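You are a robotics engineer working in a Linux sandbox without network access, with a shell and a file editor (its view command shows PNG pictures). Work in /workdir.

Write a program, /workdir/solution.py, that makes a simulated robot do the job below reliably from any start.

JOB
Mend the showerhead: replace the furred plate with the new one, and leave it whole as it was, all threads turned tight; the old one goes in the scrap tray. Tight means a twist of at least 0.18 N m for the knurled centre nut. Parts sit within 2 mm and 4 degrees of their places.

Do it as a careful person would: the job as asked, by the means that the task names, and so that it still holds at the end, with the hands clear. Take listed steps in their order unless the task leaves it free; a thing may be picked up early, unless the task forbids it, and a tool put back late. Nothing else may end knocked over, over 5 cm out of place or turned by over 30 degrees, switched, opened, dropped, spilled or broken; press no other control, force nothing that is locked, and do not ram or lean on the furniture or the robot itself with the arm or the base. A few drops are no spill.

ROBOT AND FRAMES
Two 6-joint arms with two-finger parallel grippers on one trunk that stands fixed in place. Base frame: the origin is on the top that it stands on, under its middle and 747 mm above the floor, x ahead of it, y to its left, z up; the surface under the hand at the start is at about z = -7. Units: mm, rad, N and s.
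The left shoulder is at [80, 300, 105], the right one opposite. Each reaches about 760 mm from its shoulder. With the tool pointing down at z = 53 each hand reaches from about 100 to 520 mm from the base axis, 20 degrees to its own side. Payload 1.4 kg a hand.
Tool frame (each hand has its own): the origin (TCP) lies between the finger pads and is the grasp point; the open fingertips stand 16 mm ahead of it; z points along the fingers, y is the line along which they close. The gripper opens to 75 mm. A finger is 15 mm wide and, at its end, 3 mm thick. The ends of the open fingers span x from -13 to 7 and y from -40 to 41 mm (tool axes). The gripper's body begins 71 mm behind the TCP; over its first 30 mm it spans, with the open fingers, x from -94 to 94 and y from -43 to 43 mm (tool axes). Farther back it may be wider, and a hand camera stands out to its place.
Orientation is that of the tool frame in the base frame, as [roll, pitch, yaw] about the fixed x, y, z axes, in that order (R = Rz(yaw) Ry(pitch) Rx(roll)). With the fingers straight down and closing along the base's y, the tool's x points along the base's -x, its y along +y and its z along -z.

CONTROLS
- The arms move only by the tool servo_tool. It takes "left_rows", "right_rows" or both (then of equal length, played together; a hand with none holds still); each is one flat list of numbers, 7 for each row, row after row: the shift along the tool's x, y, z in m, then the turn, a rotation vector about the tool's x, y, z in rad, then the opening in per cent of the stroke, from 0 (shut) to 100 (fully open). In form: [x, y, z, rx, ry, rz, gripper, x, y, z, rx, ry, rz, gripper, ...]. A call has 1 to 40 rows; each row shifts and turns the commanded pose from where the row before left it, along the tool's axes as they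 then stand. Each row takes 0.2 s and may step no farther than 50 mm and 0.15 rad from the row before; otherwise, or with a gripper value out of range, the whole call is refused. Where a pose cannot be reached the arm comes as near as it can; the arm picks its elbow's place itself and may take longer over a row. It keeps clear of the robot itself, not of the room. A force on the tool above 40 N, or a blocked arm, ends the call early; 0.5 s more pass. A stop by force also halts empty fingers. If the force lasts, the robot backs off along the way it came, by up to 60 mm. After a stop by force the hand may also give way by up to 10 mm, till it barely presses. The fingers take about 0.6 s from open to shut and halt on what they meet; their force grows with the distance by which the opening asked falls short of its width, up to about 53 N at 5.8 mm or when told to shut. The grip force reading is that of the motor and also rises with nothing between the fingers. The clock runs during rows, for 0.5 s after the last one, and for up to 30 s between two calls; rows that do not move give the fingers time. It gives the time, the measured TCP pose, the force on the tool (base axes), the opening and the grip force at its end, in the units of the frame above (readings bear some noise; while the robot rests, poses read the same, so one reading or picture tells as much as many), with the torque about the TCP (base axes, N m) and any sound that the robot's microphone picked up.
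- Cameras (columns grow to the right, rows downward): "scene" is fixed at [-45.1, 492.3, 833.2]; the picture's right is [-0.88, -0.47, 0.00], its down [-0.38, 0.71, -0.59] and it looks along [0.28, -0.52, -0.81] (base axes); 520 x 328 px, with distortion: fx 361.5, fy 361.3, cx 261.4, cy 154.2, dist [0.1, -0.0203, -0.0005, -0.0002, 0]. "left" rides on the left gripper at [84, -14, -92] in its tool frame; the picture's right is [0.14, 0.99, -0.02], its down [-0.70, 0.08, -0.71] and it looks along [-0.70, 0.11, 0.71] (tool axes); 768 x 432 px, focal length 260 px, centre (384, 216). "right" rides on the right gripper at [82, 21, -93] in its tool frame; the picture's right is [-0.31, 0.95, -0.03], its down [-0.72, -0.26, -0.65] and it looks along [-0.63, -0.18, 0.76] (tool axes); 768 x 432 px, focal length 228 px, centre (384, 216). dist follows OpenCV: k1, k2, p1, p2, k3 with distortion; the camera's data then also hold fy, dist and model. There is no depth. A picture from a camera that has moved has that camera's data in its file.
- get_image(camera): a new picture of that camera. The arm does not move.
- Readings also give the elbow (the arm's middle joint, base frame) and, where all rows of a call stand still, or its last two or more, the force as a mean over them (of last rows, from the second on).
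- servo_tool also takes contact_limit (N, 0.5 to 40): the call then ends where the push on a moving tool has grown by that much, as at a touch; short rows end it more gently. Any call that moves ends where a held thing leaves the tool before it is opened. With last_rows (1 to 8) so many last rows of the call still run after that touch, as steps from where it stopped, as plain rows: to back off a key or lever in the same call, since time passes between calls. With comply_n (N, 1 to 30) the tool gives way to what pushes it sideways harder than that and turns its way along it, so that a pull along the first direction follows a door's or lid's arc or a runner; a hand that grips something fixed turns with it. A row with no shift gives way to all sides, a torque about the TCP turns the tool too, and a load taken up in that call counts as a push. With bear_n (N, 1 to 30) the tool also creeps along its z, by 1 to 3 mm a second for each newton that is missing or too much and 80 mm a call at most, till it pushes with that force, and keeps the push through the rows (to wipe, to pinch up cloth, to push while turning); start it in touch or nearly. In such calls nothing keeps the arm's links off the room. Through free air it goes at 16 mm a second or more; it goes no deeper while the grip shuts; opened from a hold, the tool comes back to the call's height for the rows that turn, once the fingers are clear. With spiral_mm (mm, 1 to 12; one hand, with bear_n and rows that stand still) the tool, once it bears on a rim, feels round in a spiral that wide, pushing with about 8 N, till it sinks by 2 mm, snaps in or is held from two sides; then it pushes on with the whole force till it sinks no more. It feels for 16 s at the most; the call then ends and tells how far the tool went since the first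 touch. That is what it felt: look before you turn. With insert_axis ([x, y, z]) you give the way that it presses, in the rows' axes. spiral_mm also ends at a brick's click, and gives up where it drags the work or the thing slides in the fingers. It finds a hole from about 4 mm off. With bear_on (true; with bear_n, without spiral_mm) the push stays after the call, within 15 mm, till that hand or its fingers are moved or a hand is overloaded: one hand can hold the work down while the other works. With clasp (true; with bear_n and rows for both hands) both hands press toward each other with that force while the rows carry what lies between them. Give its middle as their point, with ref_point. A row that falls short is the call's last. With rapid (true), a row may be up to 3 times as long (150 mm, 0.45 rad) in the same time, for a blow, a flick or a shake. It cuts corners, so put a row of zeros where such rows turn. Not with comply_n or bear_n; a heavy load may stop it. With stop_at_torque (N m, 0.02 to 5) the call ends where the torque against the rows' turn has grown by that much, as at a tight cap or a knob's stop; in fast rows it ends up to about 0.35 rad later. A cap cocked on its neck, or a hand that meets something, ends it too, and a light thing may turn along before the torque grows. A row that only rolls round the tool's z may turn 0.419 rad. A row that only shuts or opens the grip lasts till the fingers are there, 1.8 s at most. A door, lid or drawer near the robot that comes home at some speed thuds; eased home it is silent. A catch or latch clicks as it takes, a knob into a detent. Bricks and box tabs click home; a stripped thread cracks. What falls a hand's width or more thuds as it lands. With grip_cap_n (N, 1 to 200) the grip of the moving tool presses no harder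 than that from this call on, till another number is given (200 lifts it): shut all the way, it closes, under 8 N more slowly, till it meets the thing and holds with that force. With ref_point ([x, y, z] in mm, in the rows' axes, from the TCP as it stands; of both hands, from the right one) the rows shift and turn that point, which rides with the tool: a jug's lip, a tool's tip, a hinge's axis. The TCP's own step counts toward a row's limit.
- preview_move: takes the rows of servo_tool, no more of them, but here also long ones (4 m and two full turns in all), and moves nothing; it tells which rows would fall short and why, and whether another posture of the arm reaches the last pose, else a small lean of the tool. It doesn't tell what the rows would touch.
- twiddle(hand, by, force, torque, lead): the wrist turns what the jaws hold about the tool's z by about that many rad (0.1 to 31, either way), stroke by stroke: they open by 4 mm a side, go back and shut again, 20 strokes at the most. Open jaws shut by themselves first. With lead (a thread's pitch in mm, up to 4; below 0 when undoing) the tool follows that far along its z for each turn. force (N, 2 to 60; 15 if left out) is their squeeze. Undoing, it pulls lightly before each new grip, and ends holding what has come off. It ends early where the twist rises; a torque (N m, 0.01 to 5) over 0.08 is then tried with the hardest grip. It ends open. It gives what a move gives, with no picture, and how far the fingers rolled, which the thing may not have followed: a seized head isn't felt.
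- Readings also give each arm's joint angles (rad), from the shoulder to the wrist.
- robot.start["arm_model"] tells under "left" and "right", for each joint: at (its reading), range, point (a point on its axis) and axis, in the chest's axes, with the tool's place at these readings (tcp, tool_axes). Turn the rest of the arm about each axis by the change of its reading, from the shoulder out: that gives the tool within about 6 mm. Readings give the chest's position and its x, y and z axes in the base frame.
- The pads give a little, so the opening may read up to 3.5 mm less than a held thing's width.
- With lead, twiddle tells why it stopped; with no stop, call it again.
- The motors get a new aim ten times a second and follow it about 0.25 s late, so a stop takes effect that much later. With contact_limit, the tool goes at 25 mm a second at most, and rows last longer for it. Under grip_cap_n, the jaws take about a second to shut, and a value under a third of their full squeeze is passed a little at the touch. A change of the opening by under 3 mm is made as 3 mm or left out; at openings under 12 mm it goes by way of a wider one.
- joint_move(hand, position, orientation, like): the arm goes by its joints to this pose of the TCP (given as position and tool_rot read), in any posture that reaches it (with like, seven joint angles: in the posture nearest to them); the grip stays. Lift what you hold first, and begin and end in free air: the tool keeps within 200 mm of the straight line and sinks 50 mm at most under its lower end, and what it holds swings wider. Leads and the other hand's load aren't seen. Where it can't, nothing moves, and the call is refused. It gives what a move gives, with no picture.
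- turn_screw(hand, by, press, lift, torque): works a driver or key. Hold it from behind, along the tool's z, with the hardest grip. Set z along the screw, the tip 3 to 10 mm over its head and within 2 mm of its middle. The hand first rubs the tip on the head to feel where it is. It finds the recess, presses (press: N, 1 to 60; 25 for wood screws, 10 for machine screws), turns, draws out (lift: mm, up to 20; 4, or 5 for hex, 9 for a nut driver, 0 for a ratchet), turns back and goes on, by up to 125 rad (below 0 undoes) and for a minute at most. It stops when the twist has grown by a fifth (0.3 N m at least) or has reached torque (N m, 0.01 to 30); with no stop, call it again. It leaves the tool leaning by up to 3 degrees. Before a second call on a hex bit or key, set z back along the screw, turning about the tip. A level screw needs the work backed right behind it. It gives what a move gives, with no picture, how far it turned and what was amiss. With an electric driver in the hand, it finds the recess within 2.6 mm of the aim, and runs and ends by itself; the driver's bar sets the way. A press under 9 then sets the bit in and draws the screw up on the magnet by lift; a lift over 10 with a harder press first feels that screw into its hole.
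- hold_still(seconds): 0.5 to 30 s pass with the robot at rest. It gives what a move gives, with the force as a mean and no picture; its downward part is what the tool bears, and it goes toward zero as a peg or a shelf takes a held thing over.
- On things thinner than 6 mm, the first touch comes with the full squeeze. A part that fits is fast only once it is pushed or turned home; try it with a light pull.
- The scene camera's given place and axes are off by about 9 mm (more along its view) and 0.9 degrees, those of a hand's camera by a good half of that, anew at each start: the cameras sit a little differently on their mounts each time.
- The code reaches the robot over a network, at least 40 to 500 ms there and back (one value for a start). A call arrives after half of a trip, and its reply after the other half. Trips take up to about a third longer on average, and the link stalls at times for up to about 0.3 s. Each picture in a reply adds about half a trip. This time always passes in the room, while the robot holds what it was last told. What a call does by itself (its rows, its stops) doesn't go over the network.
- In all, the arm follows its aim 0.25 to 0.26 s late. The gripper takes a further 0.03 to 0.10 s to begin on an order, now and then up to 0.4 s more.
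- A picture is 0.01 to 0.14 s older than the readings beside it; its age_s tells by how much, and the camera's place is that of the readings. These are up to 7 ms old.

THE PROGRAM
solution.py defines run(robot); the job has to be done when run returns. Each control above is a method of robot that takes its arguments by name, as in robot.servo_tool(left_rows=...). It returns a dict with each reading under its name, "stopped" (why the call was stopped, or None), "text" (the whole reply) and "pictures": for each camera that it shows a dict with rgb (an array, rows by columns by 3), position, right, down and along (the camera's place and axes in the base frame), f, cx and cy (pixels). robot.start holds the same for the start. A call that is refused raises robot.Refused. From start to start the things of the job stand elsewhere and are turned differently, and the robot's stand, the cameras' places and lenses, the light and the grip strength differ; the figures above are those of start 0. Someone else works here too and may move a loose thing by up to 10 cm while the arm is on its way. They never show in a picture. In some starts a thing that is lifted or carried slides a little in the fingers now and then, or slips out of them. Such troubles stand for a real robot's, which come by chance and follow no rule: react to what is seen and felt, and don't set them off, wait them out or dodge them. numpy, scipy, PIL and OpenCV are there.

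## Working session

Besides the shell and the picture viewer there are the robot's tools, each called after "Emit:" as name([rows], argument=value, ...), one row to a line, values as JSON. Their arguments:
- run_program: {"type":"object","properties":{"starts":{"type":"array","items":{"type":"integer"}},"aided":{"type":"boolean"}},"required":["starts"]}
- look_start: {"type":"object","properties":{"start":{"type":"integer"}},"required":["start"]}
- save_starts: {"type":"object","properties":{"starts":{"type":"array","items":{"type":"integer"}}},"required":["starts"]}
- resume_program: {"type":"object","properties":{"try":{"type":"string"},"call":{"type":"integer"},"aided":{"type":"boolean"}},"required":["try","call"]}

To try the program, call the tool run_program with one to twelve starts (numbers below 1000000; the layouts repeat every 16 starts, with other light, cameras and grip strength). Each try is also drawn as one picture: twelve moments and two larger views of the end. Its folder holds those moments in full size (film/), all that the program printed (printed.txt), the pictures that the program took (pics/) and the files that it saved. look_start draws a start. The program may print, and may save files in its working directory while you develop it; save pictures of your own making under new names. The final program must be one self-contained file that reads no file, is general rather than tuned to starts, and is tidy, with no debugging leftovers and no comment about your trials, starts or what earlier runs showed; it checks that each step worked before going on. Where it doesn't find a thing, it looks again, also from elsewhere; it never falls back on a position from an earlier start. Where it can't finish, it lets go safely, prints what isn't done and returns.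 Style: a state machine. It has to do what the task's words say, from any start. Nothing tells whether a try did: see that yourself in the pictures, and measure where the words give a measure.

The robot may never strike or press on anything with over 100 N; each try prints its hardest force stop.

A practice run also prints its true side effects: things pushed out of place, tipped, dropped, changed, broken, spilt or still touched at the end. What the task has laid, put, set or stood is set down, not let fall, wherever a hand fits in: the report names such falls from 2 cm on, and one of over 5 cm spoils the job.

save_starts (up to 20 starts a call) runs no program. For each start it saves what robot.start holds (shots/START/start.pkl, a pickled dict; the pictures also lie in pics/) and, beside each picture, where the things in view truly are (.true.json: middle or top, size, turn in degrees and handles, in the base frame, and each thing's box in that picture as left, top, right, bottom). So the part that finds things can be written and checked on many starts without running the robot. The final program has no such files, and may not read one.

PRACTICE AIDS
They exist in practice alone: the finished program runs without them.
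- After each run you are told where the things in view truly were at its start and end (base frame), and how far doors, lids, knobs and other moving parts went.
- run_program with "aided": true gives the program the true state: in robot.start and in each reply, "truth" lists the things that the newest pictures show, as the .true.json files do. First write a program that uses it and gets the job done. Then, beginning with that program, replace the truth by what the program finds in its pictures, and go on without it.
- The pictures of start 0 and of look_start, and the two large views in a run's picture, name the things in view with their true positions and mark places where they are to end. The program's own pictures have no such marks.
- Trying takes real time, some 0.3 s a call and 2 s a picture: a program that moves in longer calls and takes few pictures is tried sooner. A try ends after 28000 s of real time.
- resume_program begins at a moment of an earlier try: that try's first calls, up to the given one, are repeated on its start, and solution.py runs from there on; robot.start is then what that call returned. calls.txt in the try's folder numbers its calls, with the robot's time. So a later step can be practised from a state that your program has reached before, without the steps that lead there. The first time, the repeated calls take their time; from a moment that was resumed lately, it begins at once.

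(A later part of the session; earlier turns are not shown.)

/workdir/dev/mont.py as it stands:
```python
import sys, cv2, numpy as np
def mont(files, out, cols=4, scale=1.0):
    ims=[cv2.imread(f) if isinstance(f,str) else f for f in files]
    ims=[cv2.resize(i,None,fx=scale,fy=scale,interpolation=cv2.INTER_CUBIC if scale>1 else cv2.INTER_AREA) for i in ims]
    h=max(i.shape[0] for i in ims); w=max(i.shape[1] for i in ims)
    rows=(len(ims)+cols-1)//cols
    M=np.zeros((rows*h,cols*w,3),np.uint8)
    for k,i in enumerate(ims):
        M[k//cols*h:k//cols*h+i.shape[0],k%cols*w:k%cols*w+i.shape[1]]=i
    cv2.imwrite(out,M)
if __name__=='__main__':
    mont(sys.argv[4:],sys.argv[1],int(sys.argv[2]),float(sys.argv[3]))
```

View /workdir/dev/m1.png

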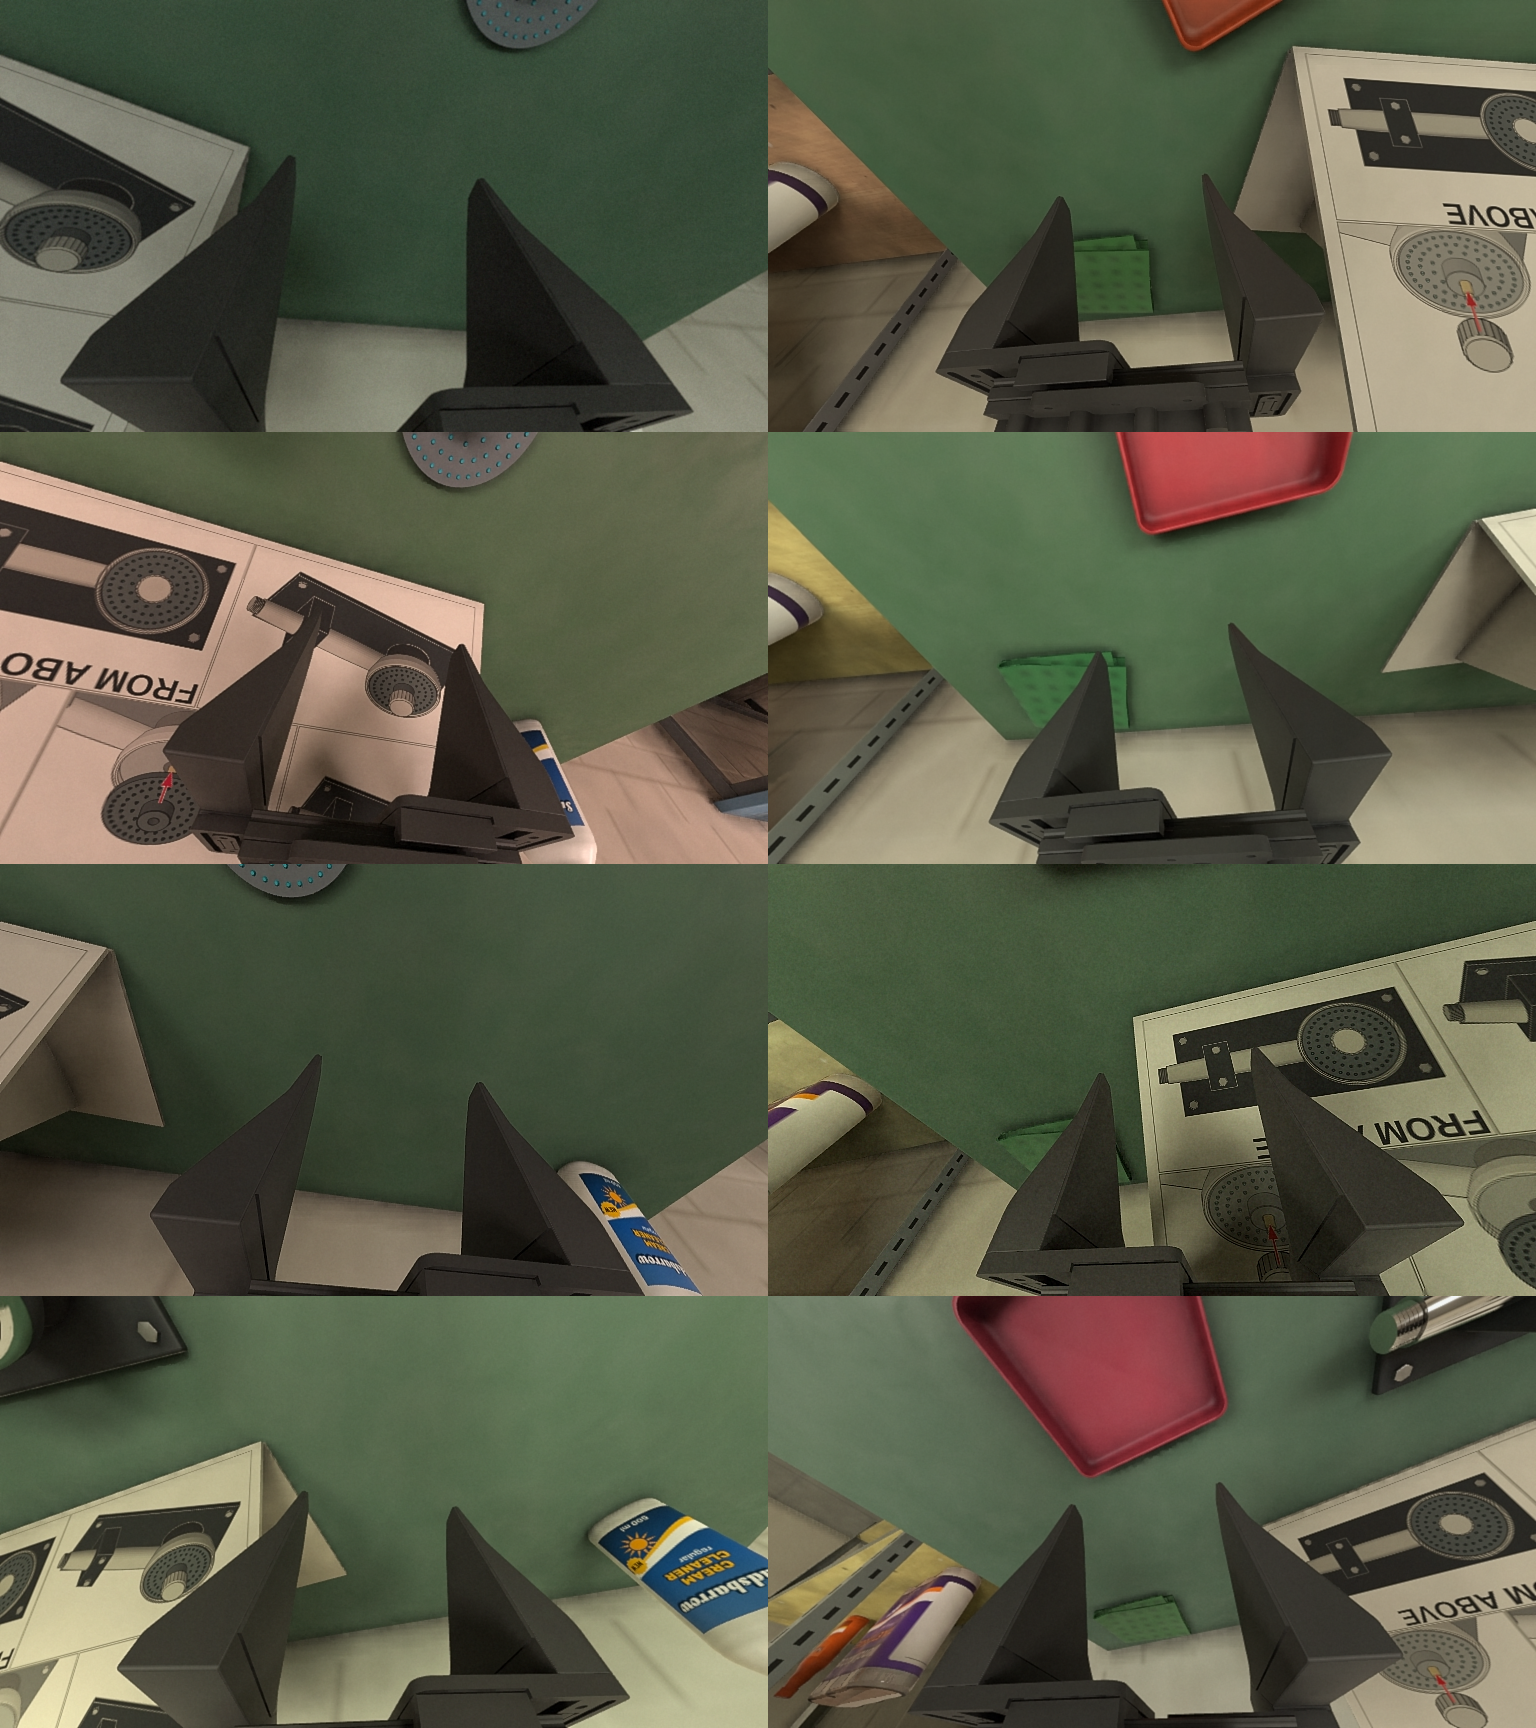

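View /workdir/dev/m2.png

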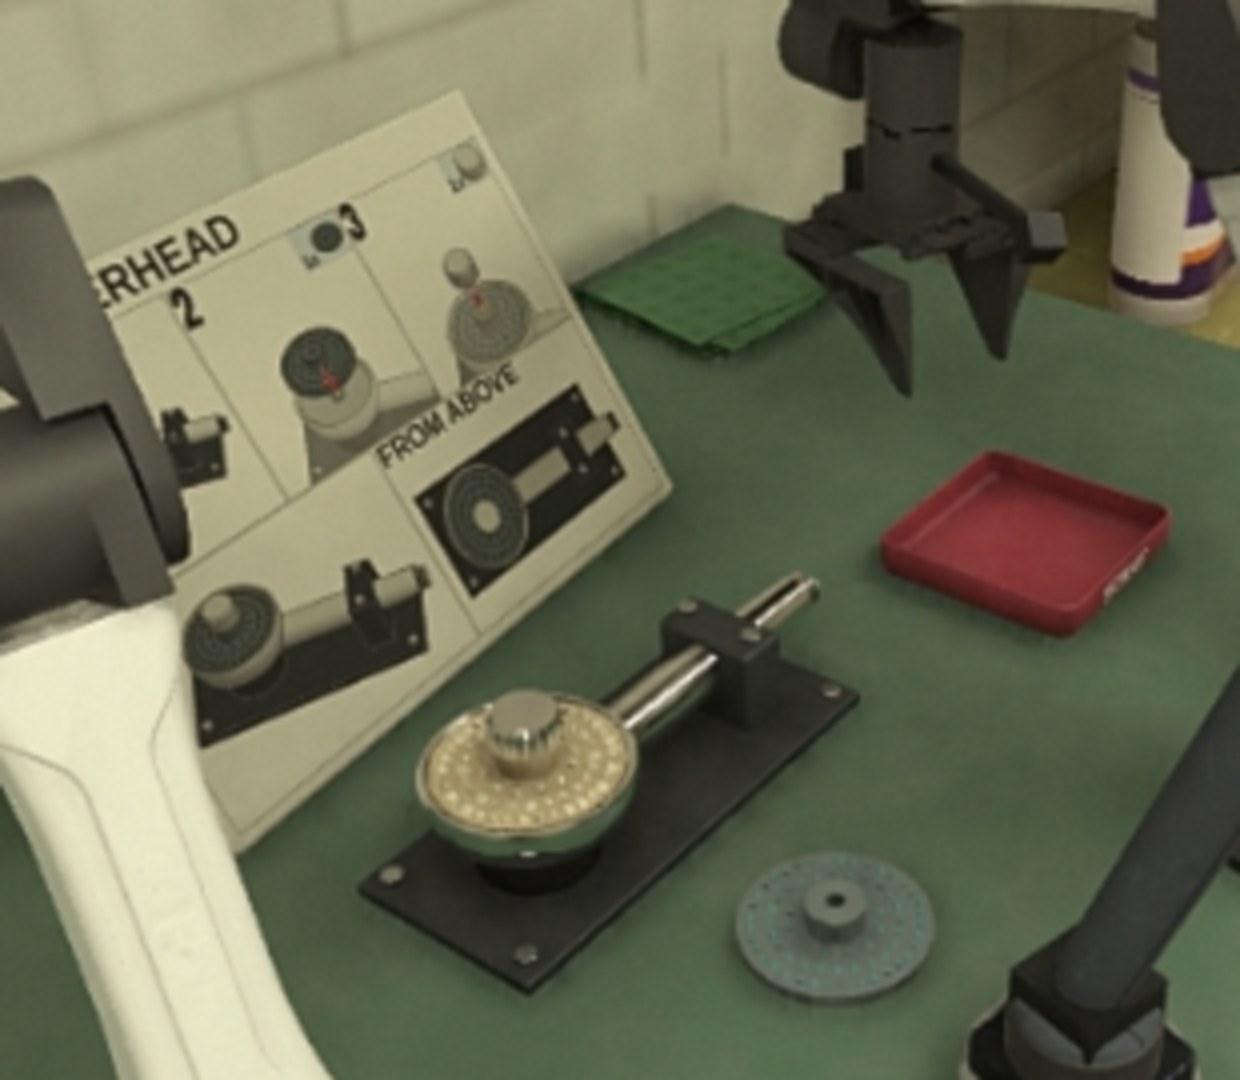

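Emit:
save_starts(starts=[16,17,18,19,20,25,28,32,33,44,1001,2002,3003,4004,5005,60006,70007,800008,900009,123456])

```text
shots/16: start.pkl, pics/000_scene.true.json, pics/000_right.true.json, pics/000_left.true.json
shots/17: start.pkl, pics/000_scene.true.json, pics/000_right.true.json, pics/000_left.true.json
shots/18: start.pkl, pics/000_scene.true.json, pics/000_right.true.json, pics/000_left.true.json
shots/19: start.pkl, pics/000_scene.true.json, pics/000_right.true.json, pics/000_left.true.json
shots/20: start.pkl, pics/000_scene.true.json, pics/000_right.true.json, pics/000_left.true.json
shots/25: start.pkl, pics/000_scene.true.json, pics/000_right.true.json, pics/000_left.true.json
shots/28: start.pkl, pics/000_scene.true.json, pics/000_right.true.json, pics/000_left.true.json
shots/32: start.pkl, pics/000_scene.true.json, pics/000_right.true.json, pics/000_left.true.json
shots/33: start.pkl, pics/000_scene.true.json, pics/000_right.true.json, pics/000_left.true.json
shots/44: start.pkl, pics/000_scene.true.json, pics/000_right.true.json, pics/000_left.true.json
shots/1001: start.pkl, pics/000_scene.true.json, pics/000_right.true.json, pics/000_left.true.json
shots/2002: start.pkl, pics/000_scene.true.json, pics/000_right.true.json, pics/000_left.true.json
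shots/3003: start.pkl, pics/000_scene.true.json, pics/000_right.true.json, pics/000_left.true.json
shots/4004: start.pkl, pics/000_scene.true.json, pics/000_right.true.json, pics/000_left.true.json
shots/5005: start.pkl, pics/000_scene.true.json, pics/000_right.true.json, pics/000_left.true.json
shots/60006: start.pkl, pics/000_scene.true.json, pics/000_right.true.json, pics/000_left.true.json
shots/70007: start.pkl, pics/000_scene.true.json, pics/000_right.true.json, pics/000_left.true.json
shots/800008: start.pkl, pics/000_scene.true.json, pics/000_right.true.json, pics/000_left.true.json
shots/900009: start.pkl, pics/000_scene.true.json, pics/000_right.true.json, pics/000_left.true.json
shots/123456: start.pkl, pics/000_scene.true.json, pics/000_right.true.json, pics/000_left.true.json
```

```bash
cd /workdir; cat > dev/lay.py <<'E'
import json,glob,pickle,os
ids=sorted([int(x) for x in os.listdir('shots')],key=lambda i:(i%16,i))
for i in ids:
    seen={}
    for c in ['scene','left','right']:
        for t in json.load(open(f'shots/{i}/pics/000_{c}.true.json'))['things']:
            if 'centre' in t: seen[t['name']]=t
    d=pickle.load(open(f'shots/{i}/start.pkl','rb'))
    s=f"{i%16} {i} L{[int(v) for v in d['left_position']]} R{[int(v) for v in d['right_position']]}"
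    for n in ['furred plate','new plate','scrap tray','leaflet']:
        t=seen.get(n)
        if t: s+=f" {n[:3]}{[int(v) for v in t['centre']]},{int(t['size'][0])},{int(t['yaw'])},{t['tilt']}"
    print(s.replace(', ',','))
E
python3 dev/lay.py
```

```text
0 0 L[396,295,114] R[397,-295,120] fur[253,119,58],89,-83,0 new[214,308,3],89,-82,0 scr[239,-238,5],159,-117,0 lea[548,10,136],453,-92,0
0 16 L[396,295,114] R[397,-295,120] fur[253,119,58],89,-83,0 new[214,308,3],89,-82,0 scr[239,-238,5],159,-117,0 lea[548,10,136],453,-92,0
0 32 L[396,295,114] R[397,-295,120] fur[253,119,58],89,-83,0 new[214,308,3],89,-82,0 scr[239,-238,5],159,-117,0 lea[548,10,136],453,-92,0
0 123456 L[396,295,114] R[397,-295,120] fur[253,119,58],89,-83,0 new[214,308,3],89,-82,0 scr[239,-238,5],159,-117,0 lea[548,10,136],453,-92,0
1 1 L[187,628,112] R[396,-295,120] fur[290,218,64],91,-76,0 new[252,413,8],91,167,0 scr[393,-83,11],152,-96,0
1 17 L[187,628,112] R[396,-295,120] fur[290,218,64],91,-76,0 new[252,413,8],91,167,0 scr[393,-83,11],152,-96,0
1 33 L[187,628,112] R[396,-295,120] fur[290,218,64],91,-76,0 new[252,413,8],91,167,0 scr[393,-83,11],152,-96,0
2 2 L[396,295,114] R[396,-296,120] fur[260,147,55],85,-89,0 new[307,363,2],85,-75,0 scr[259,-210,5],150,-70,0 lea[497,-10,118],394,-103,0
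2 18 L[396,295,114] R[397,-296,120] fur[260,147,55],85,-89,0 new[307,363,2],85,-75,0 scr[259,-210,5],150,-70,0 lea[497,-10,118],394,-103,0
2 2002 L[396,295,114] R[396,-296,120] fur[260,147,55],85,-89,0 new[307,363,2],85,-75,0 scr[259,-210,5],150,-70,0 lea[497,-10,118],394,-103,0
3 3 L[395,295,121] R[399,-295,126] fur[272,139,59],89,-96,0 new[294,317,3],89,-78,0 scr[287,-231,6],146,-89,0 lea[512,188,126],419,-91,0
3 19 L[395,295,121] R[399,-295,127] fur[272,139,59],89,-96,0 new[294,317,3],89,-78,0 scr[287,-231,6],146,-89,0 lea[512,188,126],419,-91,0
4 4 L[397,295,105] R[398,-295,119] fur[398,218,59],93,-105,0 new[208,326,2],93,-18,0 scr[232,-110,5],148,-114,0 lea[624,19,128],429,-99,0
4 20 L[397,295,105] R[398,-295,119] fur[398,218,59],93,-105,0 new[208,326,2],93,-18,0 scr[232,-110,5],148,-114,0 lea[624,19,128],429,-99,0
4 4004 L[397,295,105] R[398,-295,119] fur[398,218,59],93,-105,0 new[208,326,2],93,-18,0 scr[232,-110,5],148,-114,0 lea[624,19,128],429,-99,0
5 5 L[396,295,114] R[396,-295,120] fur[351,75,62],85,-82,0 new[277,281,9],85,68,0 scr[345,-284,13],147,-105,0 lea[558,146,124],394,-85,0
6 6 L[396,295,114] R[396,-295,120] fur[238,51,61],96,-87,0 new[299,199,2],96,103,0 scr[226,-292,3],145,-98,0 lea[505,-125,122],415,-90,0
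6 60006 L[396,295,114] R[396,-295,120] fur[238,51,61],96,-87,0 new[299,199,2],96,103,0 scr[226,-292,3],145,-98,0 lea[505,-125,122],415,-90,0
7 7 L[396,295,115] R[397,-295,120] fur[375,77,60],94,-101,0 new[455,245,2],94,50,0 scr[264,-308,3],141,-122,0 lea[652,-137,131],443,-104,0
7 70007 L[396,295,115] R[397,-296,119] fur[375,77,60],94,-101,0 new[455,245,2],94,50,0 scr[264,-308,3],141,-122,0 lea[652,-137,131],443,-104,0
8 8 L[396,296,114] R[398,-295,119] fur[332,44,53],84,-80,0 new[305,233,1],84,-109,0 scr[370,-342,4],155,-49,0 lea[602,-21,115],388,-66,0
8 800008 L[397,295,114] R[398,-295,119] fur[332,44,53],84,-80,0 new[305,233,1],84,-109,0 scr[370,-342,4],155,-49,0 lea[602,-21,115],388,-66,0
9 9 L[396,295,115] R[396,-295,120] fur[299,79,62],97,-75,0 new[165,-6,2],97,7,0 scr[340,-311,4],141,-75,0 lea[561,42,120],408,-69,0
9 25 L[396,295,115] R[396,-295,120] fur[299,79,62],97,-75,0 new[165,-6,2],97,7,0 scr[340,-311,4],141,-75,0 lea[561,42,120],408,-69,0
9 1001 L[396,295,115] R[396,-295,120] fur[299,79,62],97,-75,0 new[165,-6,2],97,7,0 scr[340,-311,4],141,-75,0 lea[561,42,120],408,-69,0
9 900009 L[396,295,115] R[396,-295,120] fur[299,79,62],97,-75,0 new[165,-6,2],97,7,0 scr[340,-311,4],141,-75,0 lea[561,42,120],408,-69,0
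10 10 L[395,295,114] R[396,-295,120] fur[339,22,60],90,-93,0 new[149,156,4],90,-71,0 scr[324,-347,6],159,-118,0 lea[574,7,136],450,-94,0
11 11 L[396,295,114] R[398,-295,119] fur[371,72,55],85,-100,0 new[250,211,2],85,-3,0 scr[264,-253,6],162,-126,0 lea[580,-28,130],434,-104,0
11 3003 L[396,295,114] R[398,-295,119] fur[371,72,55],85,-100,0 new[250,211,2],85,-3,0 scr[264,-253,6],162,-126,0 lea[580,-28,130],434,-104,0
12 12 L[396,295,115] R[396,-295,120] fur[347,77,64],96,-102,0 new[235,-196,5],96,-87,0 scr[391,362,8],140,-109,0 lea[564,-152,124],412,-83,0
12 28 L[395,295,115] R[396,-296,120] fur[347,77,64],96,-102,0 new[235,-196,5],96,-87,0 scr[391,362,8],140,-109,0 lea[564,-152,124],412,-83,0
12 44 L[395,295,115] R[396,-296,120] fur[347,77,64],96,-102,0 new[235,-196,5],96,-87,0 scr[391,362,8],140,-109,0 lea[564,-152,124],412,-83,0
13 13 L[397,295,113] R[396,-296,120] fur[360,25,62],88,-94,0 new[299,190,8],88,25,0 scr[358,-305,11],159,-88,0 lea[660,4,131],421,-82,0
13 5005 L[397,295,113] R[396,-296,120] fur[360,25,62],88,-94,0 new[299,190,8],88,25,0 scr[358,-305,11],159,-88,0 lea[660,4,131],421,-82,0
14 14 L[395,295,115] R[396,-295,120] fur[323,28,59],89,-104,0 new[284,190,4],89,28,0 scr[268,-300,6],152,-68,0 lea[599,-11,132],437,-104,0
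15 15 L[397,295,114] R[396,-295,120] fur[351,128,61],85,-89,0 new[199,216,8],85,71,0 scr[375,-232,12],149,-116,0 lea[604,102,128],410,-79,0
```

```bash
cd /workdir; cat > dev/x_base.py <<'E'
import numpy as np, pickle, time, cv2
from scipy.spatial.transform import Rotation as Rot
LOG=[]
def strip(r):
    d={}
    for k,v in r.items():
        if k=='pictures':
            d[k]={c:{**{a:b for a,b in p.items() if a!='rgb'},'png':cv2.imencode('.png',p['rgb'][...,::-1])[1].tobytes()} for c,p in v.items()}
        else: d[k]=v
    return d
class R:
    def __init__(s,robot):
        s.r=robot; s.last=robot.start; LOG.append(('start',{},strip(robot.start),''))
        s.tag=''
    def call(s,name,**kw):
        t=time.time()
        r=getattr(s.r,name)(**kw)
        LOG.append((name,kw,strip(r),s.tag))
        if 'left_position' in r: s.last=r
        s.dt=time.time()-t
        return r
    def pose(s,h):
        return np.array(s.last[h+'_position']),Rot.from_euler('xyz',s.last[h+'_tool_rot']).as_matrix()
def down(yaw=0.0,pitch=0.0):
    return Rot.from_euler('z',yaw).as_matrix()@np.diag([-1.,1,-1])@Rot.from_euler('y',pitch).as_matrix()
def rows_between(p0,R0,p1,R1,g,step=30,astep=0.12):
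    rv=Rot.from_matrix(R0.T@R1).as_rotvec()
    n=max(1,int(np.ceil(max(np.linalg.norm(p1-p0)/step,np.linalg.norm(rv)/astep))))
    out=[];Rc=R0
    for i in range(n):
        out+=list(Rc.T@(p1-p0)/n/1000)+list(rv/n)+[g]
        Rc=Rc@Rot.from_rotvec(rv/n).as_matrix()
    return [float(x) for x in out]
def save():
    pickle.dump(LOG,open('log.pkl','wb'))
E
cat > dev/x1.py <<'E'
def run(robot):
    r=R(robot)
    np.set_printoptions(precision=2,suppress=True,linewidth=200)
    def mv(h,p,Rm,g=100,**kw):
        p=np.array(p,float)
        p0,R0=r.pose(h)
        o=r.call('servo_tool',**{h+'_rows':rows_between(p0,R0,p,Rm,g)},**kw)
        p1,R1=r.pose(h)
        print('t',o['time'],'dt%.1f'%r.dt,'aim',p,'err',p1-p,np.degrees(Rot.from_matrix(R1@Rm.T).as_rotvec()),'F',o[h+'_contact_force'],o['stopped'],list(o['pictures']))
        return o
    try:
        print([ (t['name'],t.get('centre')) for t in robot.start['truth']] if isinstance(robot.start['truth'],list) else robot.start['truth'])
        head=np.array([253,119,77.])
        o=mv('left',[330,290,200],down())
        print(o['text'], o.keys())
        for i in range(3):
            o=r.call('servo_tool',left_rows=[0,0,0,0,0,0,100]); print('zero',o['time'],o['left_position'],o['left_tool_rot'])
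        for i in range(6):
            o=r.call('servo_tool',left_rows=[0,0.001,0,0,0,0,100]); print('y+1',o['time'],o['left_position'],o['left_tool_rot'],o['left_contact_force'])
        for i in range(6):
            o=r.call('servo_tool',left_rows=[0,-0.001,0,0,0,0,100]); print('y-1',o['time'],o['left_position'],o['left_tool_rot'],o['left_contact_force'])
        o=r.call('get_image',camera='left'); print(o['text'],o.keys(),r.dt)
        for dz,yaw in [(120,-0.6),(70,-0.6),(35,-0.6),(70,-1.6),(35,-1.6),(70,0.4),(35,0.4),(120,0)]:
            mv('left',head+[0,0,dz],down(yaw))
            mv('left',head+[0,0,dz],down(yaw))
            r.call('get_image',camera='left')
        r.call('get_image',camera='scene')
    finally: save()
E
cat dev/x_base.py dev/x1.py > solution.py
```

```text
(no output)
```

Emit:
run_program(starts=[0], aided=true)

```text
start 0: the program ran to its end; ended at 44 s after 42 calls; force stops 0; side effects: none; picture: runs/004_start0/film.png
truly, at the start (base frame, mm): new plate middle [214.0, 308.0, 3.0], turned -82.0 degrees; knurled centre nut middle [253.0, 119.0, 77.0], turned -91.0 degrees; furred plate middle [253.0, 119.0, 58.0], turned -83.0 degrees; scrap tray top [239.0, -238.0, -3.0], turned -117.0 degrees; scrap tray middle [239.0, -238.0, 5.0], turned -117.0 degrees; polishing cloth middle [657.0, -396.0, 3.0], turned -89.0 degrees; leaflet middle [548.0, 10.0, 136.0], turned -92.0 degrees; cream cleaner middle [496.0, 650.0, 95.0], turned -58.0 degrees
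truly, at the end (base frame, mm): new plate middle [214.0, 308.0, 3.0], turned -82.0 degrees; knurled centre nut middle [253.0, 119.0, 77.0], turned -91.0 degrees; furred plate middle [253.0, 119.0, 58.0], turned -83.0 degrees; scrap tray top [239.0, -238.0, -3.0], turned -117.0 degrees; scrap tray middle [239.0, -238.0, 5.0], turned -117.0 degrees; polishing cloth middle [657.0, -396.0, 3.0], turned -89.0 degrees; leaflet middle [548.0, 10.0, 136.0], turned -92.0 degrees
truly, parts that move: cream cleaner flip lid turns from 0 (shut) to 150 (open) degrees: -0 at the start, -0 to -0 on the way, -0 at the end
54.5, 293.4, 167.7] [-3.136, -0.002, -3.141] [2.9, -0.1, 2.4]
y+1 7.1 [354.5, 293.7, 167.7] [-3.136, -0.002, -3.141] [1.9, -0.7, 2.4]
y+1 8.1 [354.3, 294.1, 167.8] [-3.136, -0.002, -3.14] [2.8, -1.4, 0.6]
y+1 9.1 [354.1, 295.5, 167.8] [-3.136, -0.002, 3.14] [2.4, -0.5, 1.2]
y+1 10.1 [354.3, 297.0, 167.6] [-3.136, -0.002, -3.142] [2.8, -0.7, 0.9]
y-1 11.1 [354.4, 296.3, 167.9] [-3.136, -0.002, 3.14] [1.2, 0.2, 0.2]
y-1 12.1 [354.1, 295.6, 167.8] [-3.136, -0.002, 3.138] [1.2, -0.3, 0.7]
y-1 13.1 [354.1, 295.7, 167.8] [-3.136, -0.002, 3.138] [2.6, 0.2, 0.6]
y-1 14.1 [354.4, 295.1, 167.7] [-3.136, -0.002, 3.14] [1.6, 0.4, 0.9]
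y-1 15.2 [354.4, 293.2, 167.9] [-3.136, -0.002, 3.14] [3.6, 0.0, 2.3]
y-1 16.1 [353.9, 292.4, 167.4] [-3.136, -0.004, 3.14] [-0.2, 1.1, -1.4]
taken dict_keys(['stopped', 'text', 'taken', 'truth', 'pictures']) 0.7041494846343994
t 18.0 dt0.7 aim [253. 119. 197.] err [ 61.2 104.3 -21.5] [-0.31 -0.18 21.51] F [4.5, -1.8, 2.2] None []
t 19.0 dt0.4 aim [253. 119. 197.] err [ 54.8  94.1 -19.8] [-0.28 -0.38 19.39] F [3.0, -0.8, 1.0] None []
t 21.1 dt0.8 aim [253. 119. 147.] err [-2.3  2.   6. ] [-0.44 -0.18 -0.21] F [-1.2, 2.8, -2.1] None []
t 22.0 dt0.4 aim [253. 119. 147.] err [-0.2  0.2 -0.3] [-0.17  0.12 -0.21] F [0.7, 0.2, 1.5] None []
t 23.6 dt0.5 aim [253. 119. 112.] err [ 1.7  0.3 -0.8] [-0.05 -0.24  0.37] F [1.8, -1.7, 2.7] None []
t 24.6 dt0.4 aim [253. 119. 112.] err [ 0.1 -0.1 -1.6] [ 0.33  0.12 -0.03] F [0.5, 1.5, -0.2] None []
t 27.6 dt1.1 aim [253. 119. 147.] err [ 2.1  2.1 -5.6] [0.93 0.7  0.6 ] F [-0.9, 2.4, -4.0] None []
t 28.6 dt0.6 aim [253. 119. 147.] err [-0.4 -0.4  0.1] [ 0.11 -0.09 -0.32] F [1.7, -3.5, -1.0] None []
t 30.3 dt0.6 aim [253. 119. 112.] err [ 0.2 -2.   3. ] [-0.42 -0.48 -0.49] F [3.4, -3.4, 2.1] None []
t 31.3 dt0.4 aim [253. 119. 112.] err [-0.2  0.1  0.7] [-0.29 -0.08 -0.09] F [1.2, -2.3, 1.5] None []
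t 35.9 dt1.7 aim [253. 119. 147.] err [ 0.   0.2 -1.2] [ 0.15  0.19 -0.14] F [1.6, -2.4, 2.4] None []
t 36.9 dt0.5 aim [253. 119. 147.] err [-0.5  0.3 -1.2] [ 0.23  0.28 -0.14] F [0.0, -0.2, 0.7] None []
t 38.5 dt0.5 aim [253. 119. 112.] err [ 0.7 -1.5  2.2] [-0.08 -0.04  0.09] F [1.8, -1.7, 1.3] None []
t 39.5 dt0.4 aim [253. 119. 112.] err [-1.4  0.6 -1.2] [0.12 0.24 0.09] F [1.9, -2.4, 0.3] None []
t 41.6 dt0.7 aim [253. 119. 197.] err [  0.3   2.6 -16.9] [-0.57 -0.83  5.7 ] F [0.6, 1.0, -1.1] None []
t 42.6 dt0.5 aim [253. 119. 197.] err [  0.    2.5 -16.9] [-0.57 -0.83  5.19] F [-0.2, 1.2, -1.0] None []
```

```bash
cd /workdir; ls runs/004_start0 runs/004_start0/pics; head -c 3000 runs/004_start0/printed.txt; python3 dev/mont.py dev/m1.png 2 1.0 $(ls runs/004_start0/pics/*left.png | tail -7 | head -6)
```

```text
runs/004_start0:
calls.txt
film
film.png
log.pkl
pics
printed.txt
solution.py

runs/004_start0/pics:
000_left.json
000_left.png
000_right.json
000_right.png
000_scene.json
000_scene.png
020_left.json
020_left.png
023_left.json
023_left.png
027_left.json
027_left.png
030_left.json
030_left.png
034_left.json
034_left.png
037_left.json
037_left.png
041_left.json
041_left.png
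044_left.json
044_left.png
048_left.json
048_left.png
049_scene.json
049_scene.png
[('new plate', [214.0, 308.0, 3.0]), ('knurled centre nut', [253.0, 119.0, 77.0]), ('furred plate', [253.0, 119.0, 58.0]), ('scrap tray', None), ('scrap tray', [239.0, -238.0, 5.0]), ('polishing cloth', [657.0, -396.0, 3.0]), ('leaflet', [548.0, 10.0, 136.0]), ('cream cleaner', [496.0, 650.0, 95.0])]
t 1.3 dt0.6 aim [330. 290. 200.] err [ 24.7   2.6 -32.1] [-0.32  0.   -0.09] F [3.7, 0.5, 1.9] None []
time: 1.3
left_position: [354.7, 292.6, 167.9]
left_tool_rot: [-3.136, 0.0, 3.14]
left_contact_force: [3.7, 0.5, 1.9]
left_torque: [0.01, -0.06, -0.01]
left_gripper_width: 75.0
left_grasp_force: 0.1
left_joint angles: [0.019, 0.274, 0.0, 1.342, 1.525, 1.566, 0.017]
left_elbow: [151.1, 298.0, 359.1]
left hand out of reach, approached as far as the arm can: row 3 (row 3: joint 4 at its end (1 is at the shoulder); short by 10.0 mm and 0.0 rad)
right_position: [397.1, -295.0, 120.2]
right_tool_rot: [3.135, -0.03, -3.141]
right_contact_force: [0.0, 0.4, 0.3]
right_torque: [0.0, 0.02, -0.01]
right_gripper_width: 75.0
right_grasp_force: 0.1
right_joint angles: [0.01, 0.457, 0.0, 1.286, 1.428, 1.564, 0.01]
right_elbow: [197.0, -299.0, 342.1]
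left joints allow a turn about the tool's z of: [2.094, -2.094]
chest position: [-0.0, -0.0, 105.2]
chest axes: [[1.0, 0.0, 0.0], [0.0, 1.0, 0.0], [0.0, 0.0, 1.0]] dict_keys(['stopped', 'text', 'time', 'left_position', 'left_tool_rot', 'left_contact_force', 'left_torque', 'left_gripper_width', 'left_grasp_force', 'left_joint angles', 'left_elbow', 'left hand out of reach, approached as far as the arm can', 'right_position', 'right_tool_rot', 'right_contact_force', 'right_torque', 'right_gripper_width', 'right_grasp_force', 'right_joint angles', 'right_elbow', "left joints allow a turn about the tool's z of", 'chest position', 'chest axes', 'truth', 'pictures'])
zero 2.3 [354.7, 292.6, 167.9] [-3.136, -0.002, 3.14]
zero 3.2 [354.7, 292.6, 167.9] [-3.136, -0.002, 3.14]
zero 4.2 [354.7, 292.6, 167.9] [-3.136, -0.002, 3.14]
y+1 5.2 [354.6, 292.7, 167.9] [-3.136, -0.002, 3.14] [3.1, 0.9, 2.1]
y+1 6.2 [354.5, 293.4, 167.7] [-3.136, -0.002, -3.141] [2.9, -0.1, 2.4]
y+1 7.1 [354.5, 293.7, 167.7] [-3.136, -0.002, -3.141] [1.9, -0.7, 2.4]
y+1 8.1 [354.3, 294.1, 167.8] [-3.136, -0.002, -3.14] [2.8, -1.4, 0.6]
y+1 9.1 [354.1, 295.5, 167.8] [-3.136, -0.002, 3.14] [2.4, -0.5, 1.2]
y+1 10.1 [354.3, 297.0, 167.6] [-3.136, -0.002, -3.142] [2.8, -0.7, 0.9]
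y-1 11.1 [354.4, 296.3, 167.9] [-3.136, -0.002, 3.14] [1.2, 0.2, 0.2]
y-1 12.1 [354.1, 295.6, 167.8] [-3.136, -0.002, 3.138] [1.2, -0.3, 0.7]
y-1 13.1 [354.1, 295.7, 167.8] [-3.136, -0.002, 3.138] [2.6, 0.2, 0.6]
y-1 14.1 [354.4, 295.1, 167.7] [-3.136, -0.002, 3.14] [1.6, 0.4, 0.9]
y-1 15.2 [354.4, 293.2, 167.9] [-3.136, -0.002, 3.14] [3.6, 0.0, 2.3]
y-1 16.1 [353.9, 292.4, 167.4] [-3.136, -0.004, 3.14] [-0.2, 1.1, -1.4]
taken dict_keys(['stopped', 'text', 'taken', 'truth', 'pictures']) 0.7041494846343994
t 18.0 dt0.7 aim [253. 119. 197.] err [ 61.2 104.3 -21.5] [-0.31 -0.18 21.51] F [
```

View /workdir/dev/m1.png

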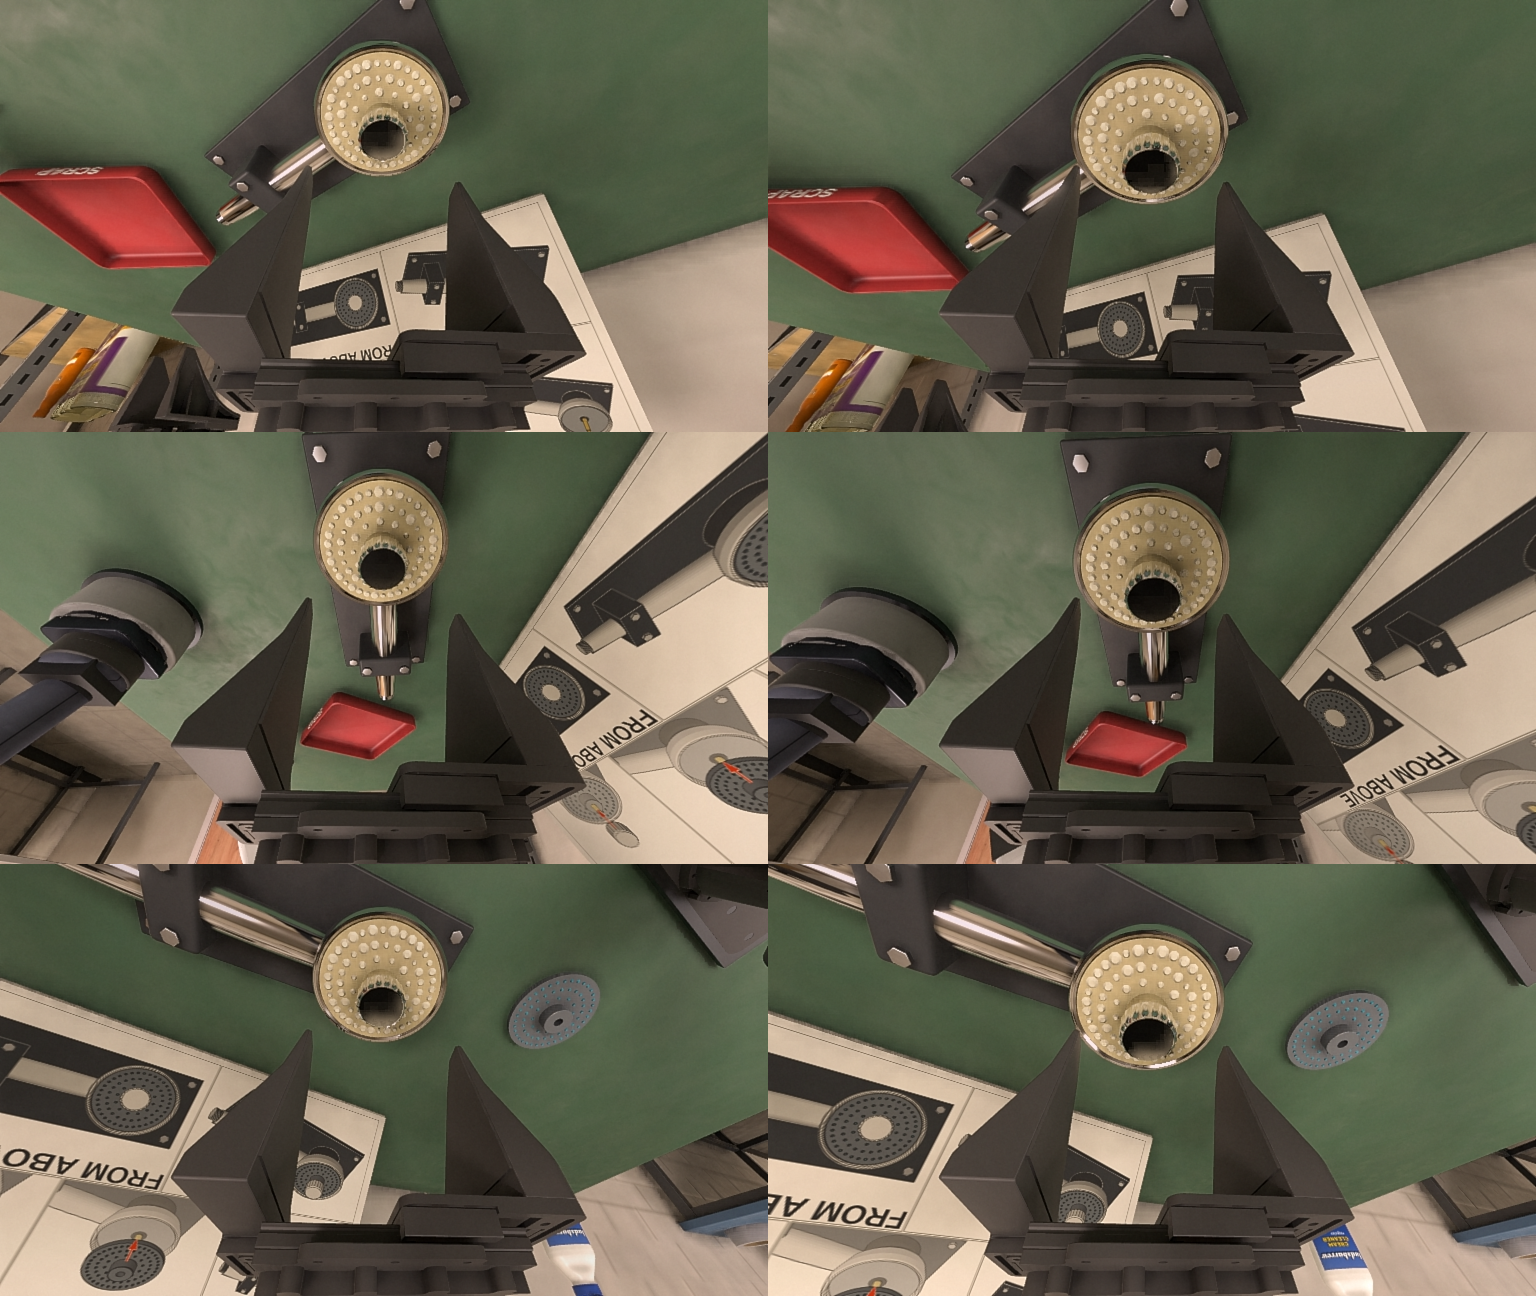

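```bash
cd /workdir; python3 -c "
import cv2,sys
sys.path.insert(0,'dev')
from mont import mont
a=cv2.imread('runs/004_start0/pics/037_left.png')[40:220,290:470]
b=cv2.imread('runs/004_start0/pics/044_left.png')[80:260,480:660]
mont([a,b],'dev/m1.png',2,5)"
```

```text
(no output)
```

View /workdir/dev/m1.png

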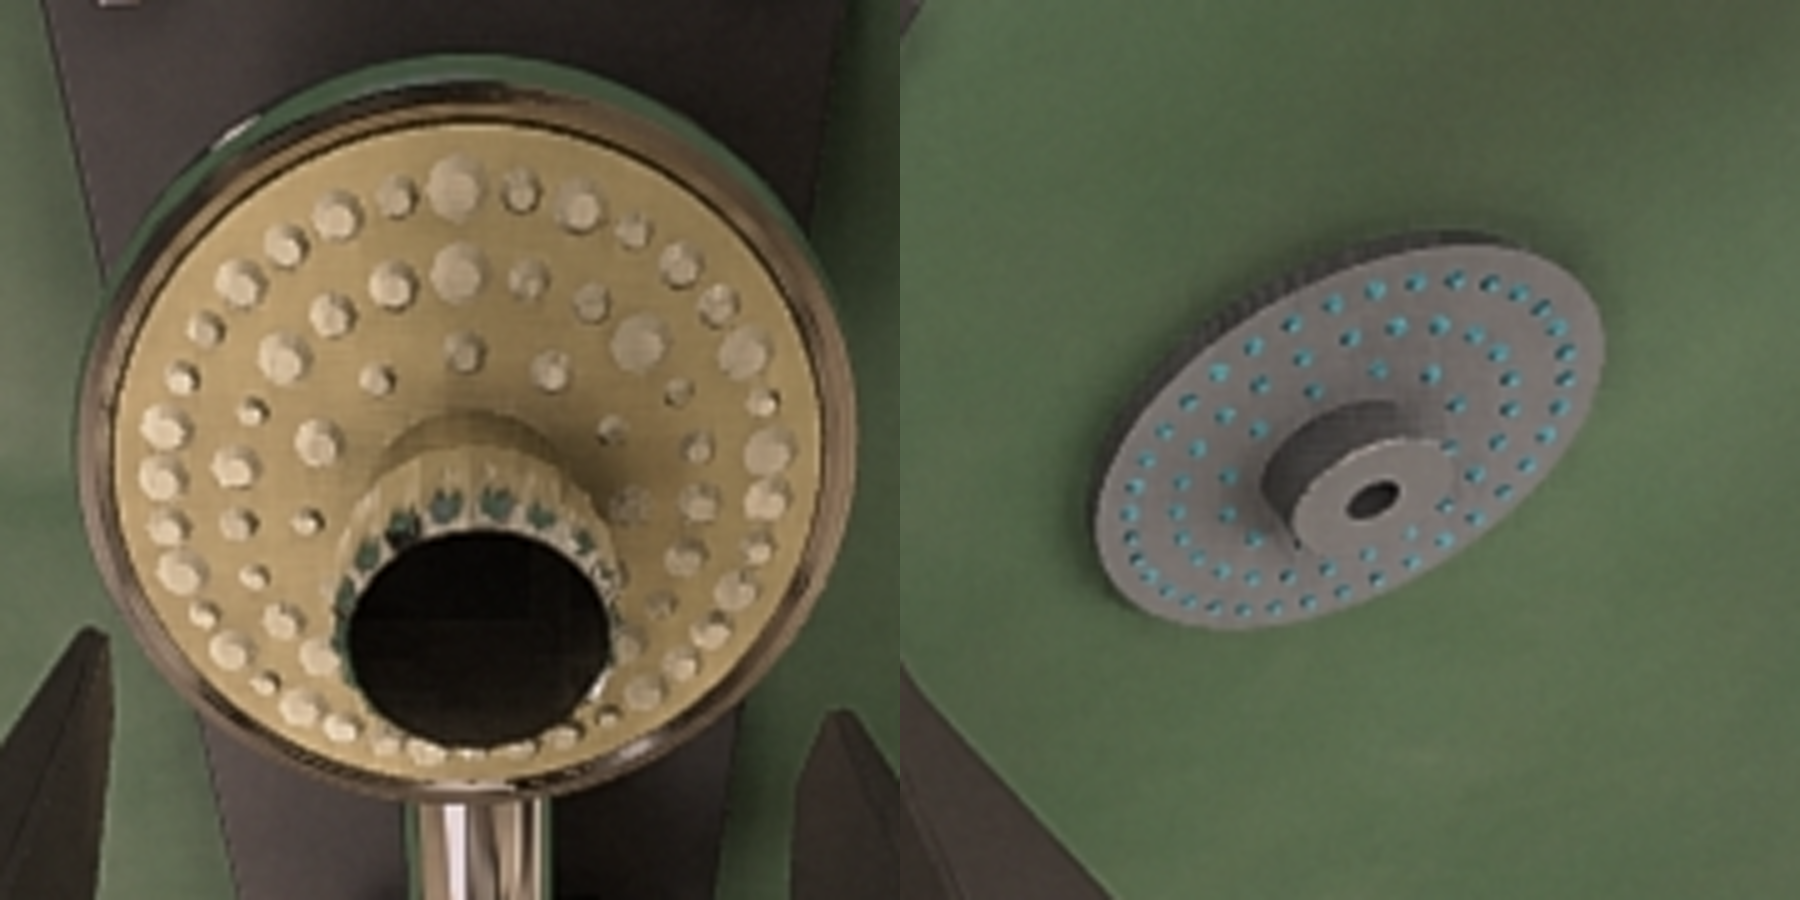

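```bash
cd /workdir; cat > dev/util.py <<'E'
import pickle, cv2, numpy as np
from scipy.spatial.transform import Rotation as Rot
from scipy.optimize import least_squares
from scipy.ndimage import map_coordinates, gaussian_filter1d
np.set_printoptions(precision=2,suppress=True,linewidth=220)
def load(path):
    L=pickle.load(open(path+'/log.pkl','rb'))
    for e in L:
        for c,p in e[2].get('pictures',{}).items():
            p['rgb']=cv2.imdecode(np.frombuffer(p['png'],np.uint8),1)[...,::-1].copy()
    return L
def frames(L,h):
    out=[];last=None
    for i,(n,kw,r,tag) in enumerate(L):
        if h+'_position' in r: last=r
        if h in r.get('pictures',{}): out.append(dict(i=i,pic=r['pictures'][h],r=last,tag=tag,truth=r.get('truth')))
    return out
def camR(p): 
    M=np.stack([p['right'],p['down'],p['along']],1); u,s,vt=np.linalg.svd(M); return u@vt
def proj(p,X):
    Y=(X-p['position'])@camR(p)
    return Y[...,:2]/Y[...,2:]*p['f']+[p['cx'],p['cy']]
def toolpose(r,h): return np.array(r[h+'_position']),Rot.from_euler('xyz',r[h+'_tool_rot']).as_matrix()
E
cat > dev/a1.py <<'E'
from util import *
L=load('runs/004_start0')
th=np.linspace(0,2*np.pi,120,endpoint=False)
def circ(x,R=44.5):
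    Rm=Rot.from_rotvec([x[3],x[4],0]).as_matrix()
    return x[:3]+np.stack([R*np.cos(th),R*np.sin(th),0*th],1)@Rm.T
for f in frames(L,'left')[3:]:
    p=f['pic']; im=p['rgb'].astype(float)
    g=im[...,0]-im[...,2]*0.5
    x=np.array([253,119,52,0,0.])
    m=((im[...,0]>110)&(im[...,0]-im[...,2]>45)&(im[...,1]>0.7*im[...,0])).astype(np.uint8)
    n,lab,st,ce=cv2.connectedComponentsWithStats(cv2.morphologyEx(m,cv2.MORPH_OPEN,np.ones((2,2))))
    c=proj(p,x[:3]); k=min([k for k in range(1,n) if st[k,4]>1000],key=lambda k:np.linalg.norm(ce[k]-c))
    hull=cv2.convexHull(np.argwhere(lab==k)[:,::-1].astype(np.float32))
    x=least_squares(lambda x:[cv2.pointPolygonTest(hull,tuple(q),True) for q in proj(p,circ(x))]+list(x[3:]*10),x,diff_step=None,x_scale=[1,1,1,.02,.02],jac='3-point').x
    for it in range(4):
        u=proj(p,circ(x)); t=np.roll(u,-1,0)-np.roll(u,1,0); nr=np.stack([t[:,1],-t[:,0]],1); nr/=np.linalg.norm(nr,axis=1)[:,None]
        if (nr*(u-u.mean(0))).sum()<0: nr=-nr
        s=np.arange(-3,3.01,.1)
        P=u[:,None]+s[None,:,None]*nr[:,None]
        v=map_coordinates(g,[P[...,1]-.5,P[...,0]-.5],order=3)
        d=-gaussian_filter1d(v,4,axis=1,order=1,mode='nearest'); e=u+nr*s[d.argmax(1)][:,None]
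        o=least_squares(lambda x:((proj(p,circ(x))-e)*nr).sum(1),x,loss='cauchy',f_scale=.3); x=o.x
    tp,tR=toolpose(f['r'],'left')
    print(tp,np.array(f['r']['left_joint angles']),'c',x[:3],'tilt',np.degrees(x[3:]),'tool',np.degrees(tR.T@[x[3],x[4],0]),'res %.2f'%np.median(abs(o.fun)))
E
python3 dev/a1.py
```

```text
[252.8 119.2 146.7] [0.73 0.14 0.   1.59 1.41 1.57 0.13] c [248.76 122.55  69.81] tilt [ 1.01 10.24] tool [ 4.98  9.01 -0.03] res 0.64
[253.1 118.9 110.4] [0.73 0.14 0.   1.73 1.27 1.57 0.13] c [252.91 120.93  53.18] tilt [-3.84 -0.81] tool [ 2.71 -2.84  0.  ] res 0.35
[252.6 118.6 147.1] [ 0.87  0.09  0.    1.64  1.41  1.57 -0.74] c [253.44 119.    52.74] tilt [-1.41  0.64] tool [ 0.59 -1.43 -0.  ] res 0.10
[252.8 119.1 112.7] [ 0.86  0.09  0.    1.78  1.27  1.57 -0.74] c [254.51 119.8   52.85] tilt [-1.33  0.43] tool [ 0.39 -1.34 -0.  ] res 0.10
[252.5 119.3 145.8] [0.61 0.06 0.   1.69 1.41 1.57 1.01] c [254.79 120.97  52.27] tilt [ 0.11 -0.15] tool [-0.04 -0.19 -0.  ] res 0.10
[251.6 119.6 110.8] [0.61 0.05 0.   1.83 1.26 1.57 1.01] c [252.21 120.45  55.56] tilt [-2.72 -0.22] tool [2.59 0.86 0.01] res 0.21
[253.  121.5 180.1] [0.64 0.09 0.   1.51 1.52 1.57 0.73] c [252.62 118.18  55.09] tilt [3.82 0.28] tool [-3.83 -0.07  0.05] res 0.28
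```

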